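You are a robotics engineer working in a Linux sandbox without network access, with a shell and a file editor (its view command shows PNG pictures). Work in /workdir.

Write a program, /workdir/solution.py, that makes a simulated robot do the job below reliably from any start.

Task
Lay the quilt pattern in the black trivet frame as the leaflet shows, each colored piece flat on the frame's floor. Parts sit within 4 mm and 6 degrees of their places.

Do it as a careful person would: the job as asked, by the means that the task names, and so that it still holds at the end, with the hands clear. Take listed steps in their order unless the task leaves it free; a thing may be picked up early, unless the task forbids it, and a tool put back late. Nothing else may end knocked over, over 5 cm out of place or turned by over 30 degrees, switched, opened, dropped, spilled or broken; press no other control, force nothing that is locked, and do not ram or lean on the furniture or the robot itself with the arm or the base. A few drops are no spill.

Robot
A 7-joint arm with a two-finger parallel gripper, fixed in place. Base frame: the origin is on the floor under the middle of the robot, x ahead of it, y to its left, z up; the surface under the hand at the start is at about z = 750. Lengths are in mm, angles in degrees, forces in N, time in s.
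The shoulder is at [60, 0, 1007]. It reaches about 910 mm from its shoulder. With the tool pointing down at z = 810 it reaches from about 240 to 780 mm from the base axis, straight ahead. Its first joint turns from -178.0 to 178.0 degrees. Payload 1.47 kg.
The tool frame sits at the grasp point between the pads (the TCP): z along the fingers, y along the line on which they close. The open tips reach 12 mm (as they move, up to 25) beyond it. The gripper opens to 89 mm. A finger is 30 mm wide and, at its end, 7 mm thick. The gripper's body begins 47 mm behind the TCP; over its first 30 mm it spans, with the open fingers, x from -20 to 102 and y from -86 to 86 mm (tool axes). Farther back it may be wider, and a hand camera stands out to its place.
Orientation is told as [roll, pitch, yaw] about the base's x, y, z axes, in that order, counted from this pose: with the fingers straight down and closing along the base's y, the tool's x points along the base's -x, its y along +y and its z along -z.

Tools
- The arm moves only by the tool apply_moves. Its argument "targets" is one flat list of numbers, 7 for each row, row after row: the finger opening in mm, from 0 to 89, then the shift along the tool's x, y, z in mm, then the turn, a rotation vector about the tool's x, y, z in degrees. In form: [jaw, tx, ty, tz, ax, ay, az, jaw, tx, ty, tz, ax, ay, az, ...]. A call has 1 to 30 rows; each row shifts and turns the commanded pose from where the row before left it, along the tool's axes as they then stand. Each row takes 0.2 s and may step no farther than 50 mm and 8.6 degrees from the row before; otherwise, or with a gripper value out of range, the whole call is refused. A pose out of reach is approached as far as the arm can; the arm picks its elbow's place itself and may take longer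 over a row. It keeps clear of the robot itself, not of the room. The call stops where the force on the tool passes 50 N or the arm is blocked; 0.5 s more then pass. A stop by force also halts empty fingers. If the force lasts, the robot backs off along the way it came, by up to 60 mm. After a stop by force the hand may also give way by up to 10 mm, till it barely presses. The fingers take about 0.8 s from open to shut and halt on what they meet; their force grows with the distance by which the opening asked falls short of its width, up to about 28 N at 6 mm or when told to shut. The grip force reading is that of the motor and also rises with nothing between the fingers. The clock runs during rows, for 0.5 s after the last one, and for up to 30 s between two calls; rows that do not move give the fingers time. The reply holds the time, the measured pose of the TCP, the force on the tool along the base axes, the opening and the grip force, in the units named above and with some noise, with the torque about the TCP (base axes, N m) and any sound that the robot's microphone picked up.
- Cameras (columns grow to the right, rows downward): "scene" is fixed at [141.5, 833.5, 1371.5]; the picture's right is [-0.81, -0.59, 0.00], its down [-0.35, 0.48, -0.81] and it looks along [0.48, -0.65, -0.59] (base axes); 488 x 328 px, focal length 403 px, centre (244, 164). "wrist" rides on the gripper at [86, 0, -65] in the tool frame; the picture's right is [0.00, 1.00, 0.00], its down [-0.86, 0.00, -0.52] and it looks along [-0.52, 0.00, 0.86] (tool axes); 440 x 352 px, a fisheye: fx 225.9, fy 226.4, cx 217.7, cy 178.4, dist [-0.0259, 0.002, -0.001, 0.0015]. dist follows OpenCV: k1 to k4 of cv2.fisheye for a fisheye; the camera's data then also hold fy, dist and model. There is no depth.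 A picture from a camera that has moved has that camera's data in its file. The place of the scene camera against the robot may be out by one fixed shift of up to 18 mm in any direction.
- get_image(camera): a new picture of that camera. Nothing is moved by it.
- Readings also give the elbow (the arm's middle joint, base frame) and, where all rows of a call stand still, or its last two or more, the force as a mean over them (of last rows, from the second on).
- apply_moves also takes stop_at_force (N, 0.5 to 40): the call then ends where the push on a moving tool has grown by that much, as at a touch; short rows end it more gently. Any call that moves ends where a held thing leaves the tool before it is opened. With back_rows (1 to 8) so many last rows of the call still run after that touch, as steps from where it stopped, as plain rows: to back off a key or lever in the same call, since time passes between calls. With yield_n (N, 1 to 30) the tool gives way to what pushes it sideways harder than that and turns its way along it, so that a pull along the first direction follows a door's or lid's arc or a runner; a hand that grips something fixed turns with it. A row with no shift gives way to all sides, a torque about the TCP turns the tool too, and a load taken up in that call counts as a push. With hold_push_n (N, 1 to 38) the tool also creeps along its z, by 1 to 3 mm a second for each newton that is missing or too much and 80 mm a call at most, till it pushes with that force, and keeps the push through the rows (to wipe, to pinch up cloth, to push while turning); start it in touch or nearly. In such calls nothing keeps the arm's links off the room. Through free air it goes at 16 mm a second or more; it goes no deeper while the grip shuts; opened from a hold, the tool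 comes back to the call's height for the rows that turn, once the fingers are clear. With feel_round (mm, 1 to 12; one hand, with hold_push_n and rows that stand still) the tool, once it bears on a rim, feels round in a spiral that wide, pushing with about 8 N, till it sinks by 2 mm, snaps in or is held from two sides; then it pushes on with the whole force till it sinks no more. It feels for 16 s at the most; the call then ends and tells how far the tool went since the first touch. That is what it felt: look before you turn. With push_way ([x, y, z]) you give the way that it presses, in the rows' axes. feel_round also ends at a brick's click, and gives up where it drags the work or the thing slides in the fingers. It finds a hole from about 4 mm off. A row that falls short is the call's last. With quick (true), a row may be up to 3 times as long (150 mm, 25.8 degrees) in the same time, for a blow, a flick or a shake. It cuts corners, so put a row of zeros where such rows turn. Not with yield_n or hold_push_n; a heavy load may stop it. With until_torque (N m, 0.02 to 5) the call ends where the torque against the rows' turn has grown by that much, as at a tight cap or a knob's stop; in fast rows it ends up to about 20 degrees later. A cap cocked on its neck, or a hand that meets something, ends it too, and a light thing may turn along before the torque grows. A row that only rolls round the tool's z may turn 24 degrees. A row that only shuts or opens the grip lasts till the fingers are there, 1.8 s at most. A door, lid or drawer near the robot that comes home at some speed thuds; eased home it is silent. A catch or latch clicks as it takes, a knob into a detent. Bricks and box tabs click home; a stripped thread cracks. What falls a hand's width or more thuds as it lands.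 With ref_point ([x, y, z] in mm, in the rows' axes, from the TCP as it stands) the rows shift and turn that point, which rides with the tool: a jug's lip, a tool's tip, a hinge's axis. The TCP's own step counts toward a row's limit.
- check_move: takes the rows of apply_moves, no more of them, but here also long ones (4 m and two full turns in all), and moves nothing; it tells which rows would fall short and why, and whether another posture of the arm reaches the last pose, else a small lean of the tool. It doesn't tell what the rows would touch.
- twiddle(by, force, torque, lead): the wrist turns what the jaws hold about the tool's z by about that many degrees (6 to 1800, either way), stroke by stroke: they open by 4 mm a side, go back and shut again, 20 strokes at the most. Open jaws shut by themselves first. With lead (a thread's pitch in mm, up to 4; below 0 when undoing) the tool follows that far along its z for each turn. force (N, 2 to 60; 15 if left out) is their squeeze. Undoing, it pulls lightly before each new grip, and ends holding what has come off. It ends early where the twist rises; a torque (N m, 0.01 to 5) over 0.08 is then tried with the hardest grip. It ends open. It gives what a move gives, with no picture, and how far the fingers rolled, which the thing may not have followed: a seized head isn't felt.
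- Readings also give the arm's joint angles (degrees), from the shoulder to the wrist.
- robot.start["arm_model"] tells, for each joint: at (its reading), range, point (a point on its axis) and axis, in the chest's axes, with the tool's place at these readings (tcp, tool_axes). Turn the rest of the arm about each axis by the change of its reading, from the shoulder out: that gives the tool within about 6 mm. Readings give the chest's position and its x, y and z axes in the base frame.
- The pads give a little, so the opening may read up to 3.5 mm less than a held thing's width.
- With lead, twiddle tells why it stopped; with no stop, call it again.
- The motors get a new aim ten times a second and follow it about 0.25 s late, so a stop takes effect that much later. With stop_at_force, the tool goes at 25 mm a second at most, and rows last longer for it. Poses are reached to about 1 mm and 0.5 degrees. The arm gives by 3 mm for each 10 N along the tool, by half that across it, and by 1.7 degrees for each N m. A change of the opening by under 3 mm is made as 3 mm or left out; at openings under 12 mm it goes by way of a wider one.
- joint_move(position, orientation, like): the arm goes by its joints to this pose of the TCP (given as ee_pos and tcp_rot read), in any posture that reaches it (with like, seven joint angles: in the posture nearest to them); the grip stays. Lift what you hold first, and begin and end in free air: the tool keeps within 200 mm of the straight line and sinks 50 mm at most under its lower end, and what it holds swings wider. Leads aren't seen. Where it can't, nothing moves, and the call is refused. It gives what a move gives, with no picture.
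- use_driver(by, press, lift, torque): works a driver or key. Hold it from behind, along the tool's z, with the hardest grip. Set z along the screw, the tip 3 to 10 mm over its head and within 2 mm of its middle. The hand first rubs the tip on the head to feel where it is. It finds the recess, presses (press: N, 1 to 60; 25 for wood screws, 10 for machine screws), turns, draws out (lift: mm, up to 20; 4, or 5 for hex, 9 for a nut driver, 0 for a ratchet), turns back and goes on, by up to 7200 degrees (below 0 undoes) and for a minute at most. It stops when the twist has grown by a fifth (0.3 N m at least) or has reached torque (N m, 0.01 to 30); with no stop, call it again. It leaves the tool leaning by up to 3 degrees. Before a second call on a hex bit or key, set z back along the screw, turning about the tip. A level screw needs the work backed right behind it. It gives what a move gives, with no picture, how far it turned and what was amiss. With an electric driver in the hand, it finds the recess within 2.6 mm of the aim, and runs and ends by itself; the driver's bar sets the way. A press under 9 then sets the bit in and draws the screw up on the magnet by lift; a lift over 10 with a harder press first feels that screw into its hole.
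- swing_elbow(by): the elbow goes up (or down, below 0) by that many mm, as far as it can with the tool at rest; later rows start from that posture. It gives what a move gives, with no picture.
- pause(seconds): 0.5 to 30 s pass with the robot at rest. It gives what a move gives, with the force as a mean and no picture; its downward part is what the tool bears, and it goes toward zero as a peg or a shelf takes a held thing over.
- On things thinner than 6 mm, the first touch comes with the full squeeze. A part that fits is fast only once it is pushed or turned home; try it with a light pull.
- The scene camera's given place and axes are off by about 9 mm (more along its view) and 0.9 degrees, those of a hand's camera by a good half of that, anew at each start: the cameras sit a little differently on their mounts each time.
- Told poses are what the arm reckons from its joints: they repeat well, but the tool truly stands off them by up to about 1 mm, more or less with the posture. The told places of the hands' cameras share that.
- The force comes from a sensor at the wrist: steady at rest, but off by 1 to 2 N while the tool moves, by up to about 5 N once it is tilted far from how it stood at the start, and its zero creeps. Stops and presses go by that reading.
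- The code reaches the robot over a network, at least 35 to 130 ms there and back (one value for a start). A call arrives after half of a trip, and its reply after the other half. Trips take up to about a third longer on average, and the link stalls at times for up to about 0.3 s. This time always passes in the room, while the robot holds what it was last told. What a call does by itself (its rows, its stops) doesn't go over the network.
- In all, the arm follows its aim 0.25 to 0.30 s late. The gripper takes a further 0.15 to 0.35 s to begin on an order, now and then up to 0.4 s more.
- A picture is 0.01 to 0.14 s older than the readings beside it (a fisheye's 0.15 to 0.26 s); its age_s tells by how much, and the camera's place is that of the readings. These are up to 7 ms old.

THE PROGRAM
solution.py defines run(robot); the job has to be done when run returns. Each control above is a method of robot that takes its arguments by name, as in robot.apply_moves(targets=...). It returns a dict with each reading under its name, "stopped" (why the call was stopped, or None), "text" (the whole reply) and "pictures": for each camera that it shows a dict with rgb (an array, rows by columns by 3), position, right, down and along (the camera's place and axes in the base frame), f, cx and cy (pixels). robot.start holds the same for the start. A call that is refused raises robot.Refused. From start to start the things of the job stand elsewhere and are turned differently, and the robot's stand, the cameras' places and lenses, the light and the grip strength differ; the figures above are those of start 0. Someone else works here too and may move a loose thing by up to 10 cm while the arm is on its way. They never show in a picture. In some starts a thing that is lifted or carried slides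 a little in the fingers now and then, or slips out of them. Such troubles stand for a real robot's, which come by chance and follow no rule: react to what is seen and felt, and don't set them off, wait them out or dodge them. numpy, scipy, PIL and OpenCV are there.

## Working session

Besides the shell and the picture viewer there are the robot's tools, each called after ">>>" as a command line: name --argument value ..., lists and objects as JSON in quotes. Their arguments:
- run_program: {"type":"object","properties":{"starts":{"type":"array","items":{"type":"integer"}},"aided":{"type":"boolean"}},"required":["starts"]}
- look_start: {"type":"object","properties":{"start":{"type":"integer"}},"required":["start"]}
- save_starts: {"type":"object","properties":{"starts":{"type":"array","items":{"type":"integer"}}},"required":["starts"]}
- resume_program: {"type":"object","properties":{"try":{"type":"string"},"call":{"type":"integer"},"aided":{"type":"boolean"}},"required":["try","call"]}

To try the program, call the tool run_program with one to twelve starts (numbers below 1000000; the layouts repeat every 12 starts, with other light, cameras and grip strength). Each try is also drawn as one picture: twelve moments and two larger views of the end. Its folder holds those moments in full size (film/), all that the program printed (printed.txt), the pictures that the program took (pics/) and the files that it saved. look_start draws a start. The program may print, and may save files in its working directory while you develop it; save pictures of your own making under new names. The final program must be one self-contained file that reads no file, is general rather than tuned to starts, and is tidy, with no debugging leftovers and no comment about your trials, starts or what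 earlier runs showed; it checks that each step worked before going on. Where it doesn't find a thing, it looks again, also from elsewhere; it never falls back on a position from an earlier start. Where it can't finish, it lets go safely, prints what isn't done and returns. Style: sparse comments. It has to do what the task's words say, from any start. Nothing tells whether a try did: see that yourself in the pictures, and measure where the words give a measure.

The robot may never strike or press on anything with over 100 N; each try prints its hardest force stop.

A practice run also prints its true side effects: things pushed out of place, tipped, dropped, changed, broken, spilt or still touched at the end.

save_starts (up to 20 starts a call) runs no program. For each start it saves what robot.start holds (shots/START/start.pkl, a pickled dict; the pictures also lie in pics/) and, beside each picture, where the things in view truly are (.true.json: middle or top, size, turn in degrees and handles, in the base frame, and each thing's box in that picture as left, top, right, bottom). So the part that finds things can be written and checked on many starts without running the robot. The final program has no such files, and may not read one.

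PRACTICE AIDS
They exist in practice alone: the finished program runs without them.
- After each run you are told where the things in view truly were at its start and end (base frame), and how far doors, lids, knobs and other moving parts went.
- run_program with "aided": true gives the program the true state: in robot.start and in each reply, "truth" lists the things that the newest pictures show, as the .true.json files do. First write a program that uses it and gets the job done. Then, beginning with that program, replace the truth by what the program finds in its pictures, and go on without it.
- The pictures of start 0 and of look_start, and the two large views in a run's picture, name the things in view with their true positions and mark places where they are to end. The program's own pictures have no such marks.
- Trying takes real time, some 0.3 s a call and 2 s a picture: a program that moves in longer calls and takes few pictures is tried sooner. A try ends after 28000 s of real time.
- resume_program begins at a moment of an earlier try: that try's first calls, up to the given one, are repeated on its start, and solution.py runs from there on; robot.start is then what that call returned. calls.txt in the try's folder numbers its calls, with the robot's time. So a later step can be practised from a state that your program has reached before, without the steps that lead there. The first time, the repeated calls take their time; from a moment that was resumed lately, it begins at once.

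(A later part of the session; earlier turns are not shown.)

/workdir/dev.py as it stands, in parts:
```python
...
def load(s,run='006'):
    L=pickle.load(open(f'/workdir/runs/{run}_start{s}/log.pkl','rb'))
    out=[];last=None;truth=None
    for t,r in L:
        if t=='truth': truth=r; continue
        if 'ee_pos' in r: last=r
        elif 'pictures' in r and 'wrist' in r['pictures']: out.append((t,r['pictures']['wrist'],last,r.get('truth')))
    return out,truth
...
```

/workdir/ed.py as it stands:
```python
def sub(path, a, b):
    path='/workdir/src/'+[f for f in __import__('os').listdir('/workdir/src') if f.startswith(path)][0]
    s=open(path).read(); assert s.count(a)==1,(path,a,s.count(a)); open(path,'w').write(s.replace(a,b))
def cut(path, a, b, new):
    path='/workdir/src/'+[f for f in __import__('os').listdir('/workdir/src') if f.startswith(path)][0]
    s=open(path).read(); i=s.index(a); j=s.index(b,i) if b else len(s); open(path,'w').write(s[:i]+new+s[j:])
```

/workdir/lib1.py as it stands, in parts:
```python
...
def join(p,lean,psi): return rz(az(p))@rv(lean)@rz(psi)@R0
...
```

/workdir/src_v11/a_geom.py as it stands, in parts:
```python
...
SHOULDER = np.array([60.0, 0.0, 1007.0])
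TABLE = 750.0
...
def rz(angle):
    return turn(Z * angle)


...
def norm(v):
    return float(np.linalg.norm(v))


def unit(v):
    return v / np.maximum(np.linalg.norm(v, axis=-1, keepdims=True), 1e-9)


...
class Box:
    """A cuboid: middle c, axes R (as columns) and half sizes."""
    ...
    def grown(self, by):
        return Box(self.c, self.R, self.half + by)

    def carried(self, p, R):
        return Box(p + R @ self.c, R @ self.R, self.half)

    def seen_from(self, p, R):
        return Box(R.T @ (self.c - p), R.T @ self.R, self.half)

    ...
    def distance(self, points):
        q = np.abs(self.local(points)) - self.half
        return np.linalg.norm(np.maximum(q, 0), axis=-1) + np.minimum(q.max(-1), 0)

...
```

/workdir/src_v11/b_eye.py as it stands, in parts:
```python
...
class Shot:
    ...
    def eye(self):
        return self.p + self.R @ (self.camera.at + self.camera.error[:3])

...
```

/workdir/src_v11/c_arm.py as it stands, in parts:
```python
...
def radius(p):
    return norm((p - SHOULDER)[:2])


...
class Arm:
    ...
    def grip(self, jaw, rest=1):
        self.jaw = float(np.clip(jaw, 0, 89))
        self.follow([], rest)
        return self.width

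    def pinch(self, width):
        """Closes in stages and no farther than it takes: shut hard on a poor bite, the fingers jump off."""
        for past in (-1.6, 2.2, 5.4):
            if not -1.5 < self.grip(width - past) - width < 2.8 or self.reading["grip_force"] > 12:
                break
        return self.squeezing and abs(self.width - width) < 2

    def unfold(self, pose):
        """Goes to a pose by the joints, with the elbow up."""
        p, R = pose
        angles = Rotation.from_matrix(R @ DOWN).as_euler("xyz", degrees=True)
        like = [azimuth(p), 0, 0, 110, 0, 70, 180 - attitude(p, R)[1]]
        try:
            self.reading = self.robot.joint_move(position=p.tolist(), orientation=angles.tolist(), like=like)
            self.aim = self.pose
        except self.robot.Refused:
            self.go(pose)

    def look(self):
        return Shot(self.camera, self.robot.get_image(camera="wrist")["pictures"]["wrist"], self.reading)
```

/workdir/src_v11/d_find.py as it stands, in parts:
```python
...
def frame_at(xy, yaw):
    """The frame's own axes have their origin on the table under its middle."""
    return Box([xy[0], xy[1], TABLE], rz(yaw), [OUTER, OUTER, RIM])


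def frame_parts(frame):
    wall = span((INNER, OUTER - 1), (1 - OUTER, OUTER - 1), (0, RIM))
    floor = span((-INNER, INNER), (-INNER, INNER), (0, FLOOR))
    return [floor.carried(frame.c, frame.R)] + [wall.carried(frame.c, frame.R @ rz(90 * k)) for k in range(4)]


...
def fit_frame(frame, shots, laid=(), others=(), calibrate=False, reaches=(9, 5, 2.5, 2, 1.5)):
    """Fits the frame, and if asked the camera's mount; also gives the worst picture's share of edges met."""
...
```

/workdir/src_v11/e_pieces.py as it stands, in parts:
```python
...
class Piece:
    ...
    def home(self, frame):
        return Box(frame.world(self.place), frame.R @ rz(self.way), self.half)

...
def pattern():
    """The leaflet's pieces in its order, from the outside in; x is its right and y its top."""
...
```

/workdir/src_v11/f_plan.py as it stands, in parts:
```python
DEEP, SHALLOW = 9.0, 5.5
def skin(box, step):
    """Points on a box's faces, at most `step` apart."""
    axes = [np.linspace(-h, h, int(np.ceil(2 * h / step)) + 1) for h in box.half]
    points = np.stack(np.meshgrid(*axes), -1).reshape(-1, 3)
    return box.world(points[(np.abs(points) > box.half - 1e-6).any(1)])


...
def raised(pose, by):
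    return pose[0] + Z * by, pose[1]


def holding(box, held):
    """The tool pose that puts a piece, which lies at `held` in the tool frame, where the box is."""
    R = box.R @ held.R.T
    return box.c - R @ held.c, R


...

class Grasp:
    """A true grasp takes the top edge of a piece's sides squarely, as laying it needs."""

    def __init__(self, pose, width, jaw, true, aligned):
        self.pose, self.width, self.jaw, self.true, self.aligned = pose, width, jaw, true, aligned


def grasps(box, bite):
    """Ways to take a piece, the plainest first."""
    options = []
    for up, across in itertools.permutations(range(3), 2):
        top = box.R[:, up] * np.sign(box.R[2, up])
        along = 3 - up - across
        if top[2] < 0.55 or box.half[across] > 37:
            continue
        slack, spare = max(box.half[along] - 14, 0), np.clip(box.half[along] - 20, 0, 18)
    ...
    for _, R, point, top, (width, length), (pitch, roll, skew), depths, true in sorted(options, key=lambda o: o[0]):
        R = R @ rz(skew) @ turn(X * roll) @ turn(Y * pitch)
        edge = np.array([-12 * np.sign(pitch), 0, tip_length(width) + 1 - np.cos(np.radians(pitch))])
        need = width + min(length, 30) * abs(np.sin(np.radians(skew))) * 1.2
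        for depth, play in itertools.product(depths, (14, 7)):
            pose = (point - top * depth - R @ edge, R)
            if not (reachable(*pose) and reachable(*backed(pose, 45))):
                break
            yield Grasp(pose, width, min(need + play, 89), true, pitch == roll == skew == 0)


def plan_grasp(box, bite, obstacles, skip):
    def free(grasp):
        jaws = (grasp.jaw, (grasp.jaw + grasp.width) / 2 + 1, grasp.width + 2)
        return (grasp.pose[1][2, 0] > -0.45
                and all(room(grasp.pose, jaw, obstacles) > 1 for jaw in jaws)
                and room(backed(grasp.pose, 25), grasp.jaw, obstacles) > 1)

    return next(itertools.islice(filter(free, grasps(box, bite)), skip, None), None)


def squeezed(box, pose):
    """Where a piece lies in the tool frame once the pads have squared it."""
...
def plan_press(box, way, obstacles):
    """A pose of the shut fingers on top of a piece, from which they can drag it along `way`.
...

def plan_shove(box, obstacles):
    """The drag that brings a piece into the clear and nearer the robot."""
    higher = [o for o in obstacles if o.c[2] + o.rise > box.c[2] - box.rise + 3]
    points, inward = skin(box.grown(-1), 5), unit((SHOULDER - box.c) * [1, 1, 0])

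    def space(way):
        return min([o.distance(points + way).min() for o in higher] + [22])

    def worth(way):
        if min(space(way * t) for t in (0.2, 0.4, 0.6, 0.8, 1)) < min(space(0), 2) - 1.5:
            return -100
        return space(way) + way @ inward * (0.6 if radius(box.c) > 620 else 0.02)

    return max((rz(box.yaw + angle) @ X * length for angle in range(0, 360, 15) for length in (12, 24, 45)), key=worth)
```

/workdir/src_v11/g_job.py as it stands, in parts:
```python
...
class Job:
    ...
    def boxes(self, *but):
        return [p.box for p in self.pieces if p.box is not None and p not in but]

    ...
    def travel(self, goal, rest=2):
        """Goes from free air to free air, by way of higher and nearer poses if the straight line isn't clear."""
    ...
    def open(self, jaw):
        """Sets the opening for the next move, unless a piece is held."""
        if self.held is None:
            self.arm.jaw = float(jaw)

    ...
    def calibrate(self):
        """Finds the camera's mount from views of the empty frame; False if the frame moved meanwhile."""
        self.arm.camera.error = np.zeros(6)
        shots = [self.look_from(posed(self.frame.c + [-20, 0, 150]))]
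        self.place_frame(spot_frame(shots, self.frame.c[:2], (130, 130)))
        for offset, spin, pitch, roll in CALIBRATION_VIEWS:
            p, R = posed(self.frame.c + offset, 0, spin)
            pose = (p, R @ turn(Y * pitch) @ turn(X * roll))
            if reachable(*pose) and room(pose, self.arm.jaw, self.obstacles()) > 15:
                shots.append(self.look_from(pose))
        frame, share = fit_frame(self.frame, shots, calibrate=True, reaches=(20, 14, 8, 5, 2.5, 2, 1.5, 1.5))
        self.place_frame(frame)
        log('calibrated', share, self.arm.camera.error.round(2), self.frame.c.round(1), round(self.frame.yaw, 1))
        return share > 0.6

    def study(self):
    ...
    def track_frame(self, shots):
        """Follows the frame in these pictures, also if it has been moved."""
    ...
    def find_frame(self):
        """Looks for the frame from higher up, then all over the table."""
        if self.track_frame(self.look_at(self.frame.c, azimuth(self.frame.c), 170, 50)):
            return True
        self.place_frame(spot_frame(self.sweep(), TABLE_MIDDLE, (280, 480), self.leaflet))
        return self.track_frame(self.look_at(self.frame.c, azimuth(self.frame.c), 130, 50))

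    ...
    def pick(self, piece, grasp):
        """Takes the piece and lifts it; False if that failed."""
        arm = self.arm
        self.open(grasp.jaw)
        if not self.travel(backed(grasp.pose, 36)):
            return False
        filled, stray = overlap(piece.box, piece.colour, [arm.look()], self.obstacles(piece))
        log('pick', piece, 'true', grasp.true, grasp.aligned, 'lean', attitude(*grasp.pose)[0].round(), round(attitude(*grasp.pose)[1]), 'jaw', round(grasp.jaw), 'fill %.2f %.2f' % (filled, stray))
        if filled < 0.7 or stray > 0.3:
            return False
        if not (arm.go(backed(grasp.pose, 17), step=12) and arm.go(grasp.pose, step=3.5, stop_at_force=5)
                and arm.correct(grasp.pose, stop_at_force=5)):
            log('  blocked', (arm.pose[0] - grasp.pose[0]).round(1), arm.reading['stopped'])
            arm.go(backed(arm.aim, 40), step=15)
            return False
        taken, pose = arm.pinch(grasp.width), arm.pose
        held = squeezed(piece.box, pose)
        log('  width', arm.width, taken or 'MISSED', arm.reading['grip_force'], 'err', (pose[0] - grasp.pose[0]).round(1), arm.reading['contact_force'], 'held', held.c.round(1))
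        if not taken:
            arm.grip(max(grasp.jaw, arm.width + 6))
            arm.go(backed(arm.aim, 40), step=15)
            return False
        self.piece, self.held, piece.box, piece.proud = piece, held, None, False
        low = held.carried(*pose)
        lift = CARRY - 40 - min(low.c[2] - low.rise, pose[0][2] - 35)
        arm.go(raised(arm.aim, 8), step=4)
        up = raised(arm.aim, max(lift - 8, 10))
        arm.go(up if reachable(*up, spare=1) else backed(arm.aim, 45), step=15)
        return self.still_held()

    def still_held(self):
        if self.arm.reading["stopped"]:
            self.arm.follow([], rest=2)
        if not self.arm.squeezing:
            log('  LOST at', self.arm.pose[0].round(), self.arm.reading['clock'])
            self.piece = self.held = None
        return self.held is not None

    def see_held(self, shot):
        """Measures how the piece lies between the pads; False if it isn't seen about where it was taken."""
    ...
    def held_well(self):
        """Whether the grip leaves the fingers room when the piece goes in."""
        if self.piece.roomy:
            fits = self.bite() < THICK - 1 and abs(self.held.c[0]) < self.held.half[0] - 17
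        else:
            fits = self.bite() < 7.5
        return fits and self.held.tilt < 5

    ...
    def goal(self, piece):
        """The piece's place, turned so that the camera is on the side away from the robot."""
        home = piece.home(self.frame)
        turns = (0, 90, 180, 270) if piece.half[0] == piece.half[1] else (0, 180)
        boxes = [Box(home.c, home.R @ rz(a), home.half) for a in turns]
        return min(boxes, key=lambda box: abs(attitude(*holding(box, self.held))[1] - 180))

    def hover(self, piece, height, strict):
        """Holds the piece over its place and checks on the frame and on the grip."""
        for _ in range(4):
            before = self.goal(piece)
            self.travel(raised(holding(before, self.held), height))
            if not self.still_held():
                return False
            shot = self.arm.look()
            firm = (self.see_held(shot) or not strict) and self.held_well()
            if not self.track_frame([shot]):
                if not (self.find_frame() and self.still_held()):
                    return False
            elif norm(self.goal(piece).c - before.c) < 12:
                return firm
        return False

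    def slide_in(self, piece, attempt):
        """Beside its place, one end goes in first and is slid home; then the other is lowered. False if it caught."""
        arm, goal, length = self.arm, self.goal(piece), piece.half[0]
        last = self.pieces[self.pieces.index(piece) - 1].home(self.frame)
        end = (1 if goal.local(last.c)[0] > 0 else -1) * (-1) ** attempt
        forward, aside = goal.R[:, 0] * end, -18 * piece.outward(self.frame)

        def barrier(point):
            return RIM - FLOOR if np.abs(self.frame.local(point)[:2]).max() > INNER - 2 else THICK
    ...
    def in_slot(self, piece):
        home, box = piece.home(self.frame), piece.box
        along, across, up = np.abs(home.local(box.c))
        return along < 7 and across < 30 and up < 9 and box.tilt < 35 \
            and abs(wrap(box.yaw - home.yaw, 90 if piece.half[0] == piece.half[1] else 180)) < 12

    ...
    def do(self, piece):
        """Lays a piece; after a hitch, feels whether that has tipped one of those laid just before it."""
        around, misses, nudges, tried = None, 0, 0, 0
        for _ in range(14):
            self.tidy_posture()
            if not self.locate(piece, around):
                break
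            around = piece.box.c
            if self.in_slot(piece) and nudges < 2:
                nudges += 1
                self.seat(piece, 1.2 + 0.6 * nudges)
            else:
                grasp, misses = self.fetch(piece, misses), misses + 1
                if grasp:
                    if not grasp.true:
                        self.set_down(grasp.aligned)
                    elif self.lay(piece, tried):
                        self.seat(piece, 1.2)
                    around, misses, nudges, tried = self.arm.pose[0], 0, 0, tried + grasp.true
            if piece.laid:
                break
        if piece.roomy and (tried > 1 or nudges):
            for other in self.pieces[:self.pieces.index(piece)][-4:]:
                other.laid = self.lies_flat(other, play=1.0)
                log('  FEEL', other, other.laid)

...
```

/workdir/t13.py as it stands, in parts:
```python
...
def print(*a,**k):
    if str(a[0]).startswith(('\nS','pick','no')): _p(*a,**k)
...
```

```bash
cd /workdir && python3 - <<'E'
from ed import *
cut('c', "    def pinch(self, width):", "    def unfold(", '''    def pinch(self, least, most):
        """Closes in stages and no farther than it takes: shut hard on a poor bite, the fingers jump off."""
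        for jaw in (least + spare for spare in (8.4, 5, 1.6, -2.2, -5.4) if least + spare < most + 2):
            if not least - 1.5 < self.grip(jaw) < most + 2.8 or self.reading["grip_force"] > 12:
                break
        return self.squeezing and least - 2 < self.width < most + 2

''')
cut('f', "class Grasp:", "def grasps(", '''class Grasp:
    """A true grasp takes the top edge of a piece's sides squarely, as laying it needs.

    In a skew one the pads may stop on the piece's corners, at an opening of up to `widest`.
    """

    def __init__(self, pose, width, widest, jaw, true, aligned):
        self.pose, self.width, self.widest, self.jaw, self.true, self.aligned = pose, width, widest, jaw, true, aligned


''')
sub('f', "yield Grasp(pose, width, min(need + play, 89), true, pitch == roll == skew == 0)",
         "yield Grasp(pose, width, min(need, width + 9), min(need + play, 89), true, pitch == roll == skew == 0)")
sub('f', "def plan_grasp(box, bite, obstacles, skip):\n", 'def plan_grasp(box, bite, obstacles, skip=0):\n    """The plainest free grasp after skipping some, or the last one if there are fewer."""\n')
sub('f', "    return next(itertools.islice(filter(free, grasps(box, bite)), skip, None), None)",
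         "    return [None, *itertools.islice(filter(free, grasps(box, bite)), skip + 1)][-1]")
cut('f', "def plan_shove(", None, '''def plan_shove(box, obstacles):
    """A drag after which a piece can be grasped, or else one that brings it into the clear and nearer the robot."""
    higher = [o for o in obstacles if o.c[2] + o.rise > box.c[2] - box.rise + 3]
    points, inward = skin(box.grown(-1), 5), unit((SHOULDER - box.c) * [1, 1, 0])

    def space(way):
        return min([o.distance(points + way).min() for o in higher] + [22])

    def passable(way):
        return min(space(way * t) for t in np.linspace(0.1, 1, 10)) >= min(space(0), 2) - 1.5

    def worth(way):
        return space(way) + way @ inward * (0.6 if radius(box.c) > 620 else 0.02)

    ways = [rz(box.yaw + angle) @ X * length for angle in range(0, 360, 15) for length in (12, 24, 45)]
    ways = [way for way in sorted(filter(passable, ways), key=worth, reverse=True) if plan_press(box, way, obstacles)]
    freeing = (way for way in ways[:20] if plan_grasp(box.carried(way, np.eye(3)), DEEP, obstacles))
    return next(itertools.chain(freeing, ways), np.zeros(3))
''')
sub('g', '''        taken, pose = arm.pinch(grasp.width), arm.pose
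        held = squeezed(piece.box, pose)
''', '''        taken, pose = arm.pinch(grasp.width, grasp.widest), arm.pose
        askew = grasp.widest > grasp.width and arm.width > grasp.width + 1
        held = piece.box.seen_from(*pose) if askew else squeezed(piece.box, pose)
''')
sub('g', '''            around = piece.box.c
            if self.in_slot(piece) and nudges < 2:''', '''            if around is None or norm(piece.box.c - around) > 8:
                misses = 0
            around = piece.box.c
            if self.in_slot(piece) and nudges < 2:''')
sub('g', '''        log('calibrated', share, self.arm.camera.error.round(2), self.frame.c.round(1), round(self.frame.yaw, 1))
        return share > 0.6
''', '''        fits = [fit_frame(frame, [shot]) for shot in shots]
        log('calibrated', share, self.arm.camera.error.round(2), self.frame.c.round(1), round(self.frame.yaw, 1), 'own %.2f %.1f' % (min(f[1] for f in fits), max(norm(f[0].c - frame.c) for f in fits)))
        return share > 0.6 or all(met > 0.6 and norm(own.c - frame.c) < 3 for own, met in fits)
''')
cut('g', "    def hover(self", "    def slide_in(", '''    def hover(self, piece, height, strict):
        """Holds the piece over its place and checks on the frame and on the grip."""
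        found = False
        for _ in range(4):
            before = self.goal(piece)
            self.travel(raised(holding(before, self.held), height))
            if not self.still_held():
                return False
            shot = self.arm.look()
            firm = (self.see_held(shot) or not strict) and self.held_well()
            if self.track_frame([shot]) or found:
                if norm(self.goal(piece).c - before.c) < 12:
                    return firm
            else:
                found = self.find_frame()
                if not (found and self.still_held()):
                    return False
        return False

''')
E
cat > t41.py <<'E'
from dev import *
import sys,time
src,seed,count=sys.argv[1],int(sys.argv[2]),int(sys.argv[3])
exec(''.join(open(f).read() for f in sorted(glob.glob(f'/workdir/{src}/*.py'))))
rng=np.random.default_rng(seed); S=[pickle.load(open(f,'rb')) for f in sorted(glob.glob('v/s1*.pkl'))]
n=total=0; t0=time.time()
while n<count:
    lay=rng.integers(12); boards,leaf,(fc,fy),boxes=S[lay]; k=rng.integers(17)
    if boxes[k] is None: continue
    boards=[Box(*b) for b in boards]; leaf=[Box(*b) for b in leaf]; frame=frame_at(fc,fy); P=pattern()
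    obs=boards+leaf+frame_parts(frame)+[Box(*b) for b in boxes[k+1:] if b]+[p.home(frame) for p in P[:k]]
    old=Box(*boxes[k]); c=old.c+rz(rng.uniform(0,360))@X*rng.uniform(50,100); R=rz(old.yaw+rng.uniform(-10,10))
    if any(b.distance(np.r_[c[:2],TABLE+4])<=0 for b in boards): c[2]=TABLE+8+6.6
    else: c[2]=TABLE+6.6
    box=Box(c,R,P[k].half)
    if min(o.distance(skin(box,4)).min() for o in obs)<-0.3 or c[0]<330: continue
    total+=1
    if radius(c)<700: continue
    n+=1; steps=[]; b=box
    for it in range(8):
        if plan_grasp(b,DEEP,obs,0): break
        way=plan_shove(b,obs)
        if plan_press(b,way,obs) is None: steps.append('nopress'); break
        steps.append(round(norm(way))); b=b.carried(way,np.eye(3))
    else: steps.append('stuck')
    if steps and isinstance(steps[-1],str) or len(steps)>2: print(124+lay,P[k],c.round(),round(radius(c)),round(box.yaw),steps,flush=True)
print(src,'far',n,'of',total,'%.0fs'%(time.time()-t0))
E
(OMP_NUM_THREADS=1 timeout 570 python3 t41.py src_v11 0 300 > v/a.txt 2>&1 & OMP_NUM_THREADS=1 timeout 570 python3 t41.py src 0 300 > v/b.txt 2>&1; wait); echo OLD; cat v/a.txt; echo NEW; cat v/b.txt
```

```text
OLD
129 purple 152 mm piece [843. 465. 757.] 911 78 [45, 24, 12, 45, 24, 24, 12, 12, 'stuck']
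135 green 104 mm piece [755. 417. 757.] 811 98 [12, 12, 12, 12, 12, 12, 12, 12, 'stuck']
135 teal 40 mm piece [789. 585. 757.] 935 24 ['nopress']
134 teal 40 mm piece [889. 336. 757.] 894 114 ['nopress']
134 teal 56 mm piece [855. 495. 757.] 937 162 ['nopress']
129 purple 152 mm piece [833. 455. 757.] 897 92 [45, 12, 12, 12, 12, 12, 12, 12, 'stuck']
135 teal 40 mm piece [780. 598. 757.] 936 27 ['nopress']
127 teal 56 mm piece [824. 506. 757.] 917 107 ['nopress']
134 teal 40 mm piece [866. 340. 757.] 875 115 ['nopress']
129 purple 152 mm piece [818. 430. 757.] 871 78 [24, 12, 24, 24, 24, 24, 12, 45, 'stuck']
135 teal 40 mm piece [733. 614. 757.] 911 30 ['nopress']
src_v11 far 300 of 998 49s
NEW
135 teal 40 mm piece [789. 585. 757.] 935 24 ['nopress']
134 teal 40 mm piece [889. 336. 757.] 894 114 ['nopress']
134 teal 56 mm piece [855. 495. 757.] 937 162 ['nopress']
129 purple 152 mm piece [833. 455. 757.] 897 92 [45, 12, 12, 12, 12, 12, 12, 12, 'stuck']
135 teal 40 mm piece [780. 598. 757.] 936 27 ['nopress']
127 teal 56 mm piece [824. 506. 757.] 917 107 ['nopress']
134 teal 40 mm piece [866. 340. 757.] 875 115 ['nopress']
135 teal 40 mm piece [733. 614. 757.] 911 30 ['nopress']
src far 300 of 998 90s
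```

```bash
cd /workdir && ls && cat mk.py && wc -l src/*.py
```

```text
dev.py
devcal.py
e1.py
ed.py
final_v10.py
final_v11.py
held.pkl
heldres.pkl
keep_solution.py
kin.py
lib0.py
lib1.py
lint.py
mk.py
mont.py
p.py
pics
probe.py
probe2.py
probe3.py
rec.py
rep.py
replay.py
runs
shots
solution.py
src
src_v1
src_v10
src_v11
src_v2
src_v3
src_v4
src_v5
src_v6
src_v7
src_v8
src_v9
start0
t1.py
t10.py
t11.py
t12.py
t13.py
t14.py
t15.py
t16.py
t17.py
t18.py
t19.py
t2.py
t20.py
t21.py
t22.py
t23.py
t24.py
t25.py
t26.py
t27.py
t28.py
t29.py
t3.py
t30.py
t31.py
t32.py
t33.py
t34.py
t35.py
t36.py
t37.py
t38.py
t39.py
t4.py
t40.py
t41.py
t5.py
t6.py
t7.py
t8.py
t9.py
v
x1.py
x10.py
x11.py
x2.py
x3.py
x9.py
x_grip.py
import sys,re
from dev import build
parts, *extra = sys.argv[1:]
text = build(*([] if parts in ('all', 'final') else parts))
if parts == 'final': text = re.sub(r'(?m)^ *log\(.*\n', '', text)
open('solution.py', 'w').write(text + ''.join(open(f).read() for f in extra))
  124 src/a_geom.py
  303 src/b_eye.py
  144 src/c_arm.py
  171 src/d_find.py
  141 src/e_pieces.py
  199 src/f_plan.py
  581 src/g_job.py
 1663 total
```

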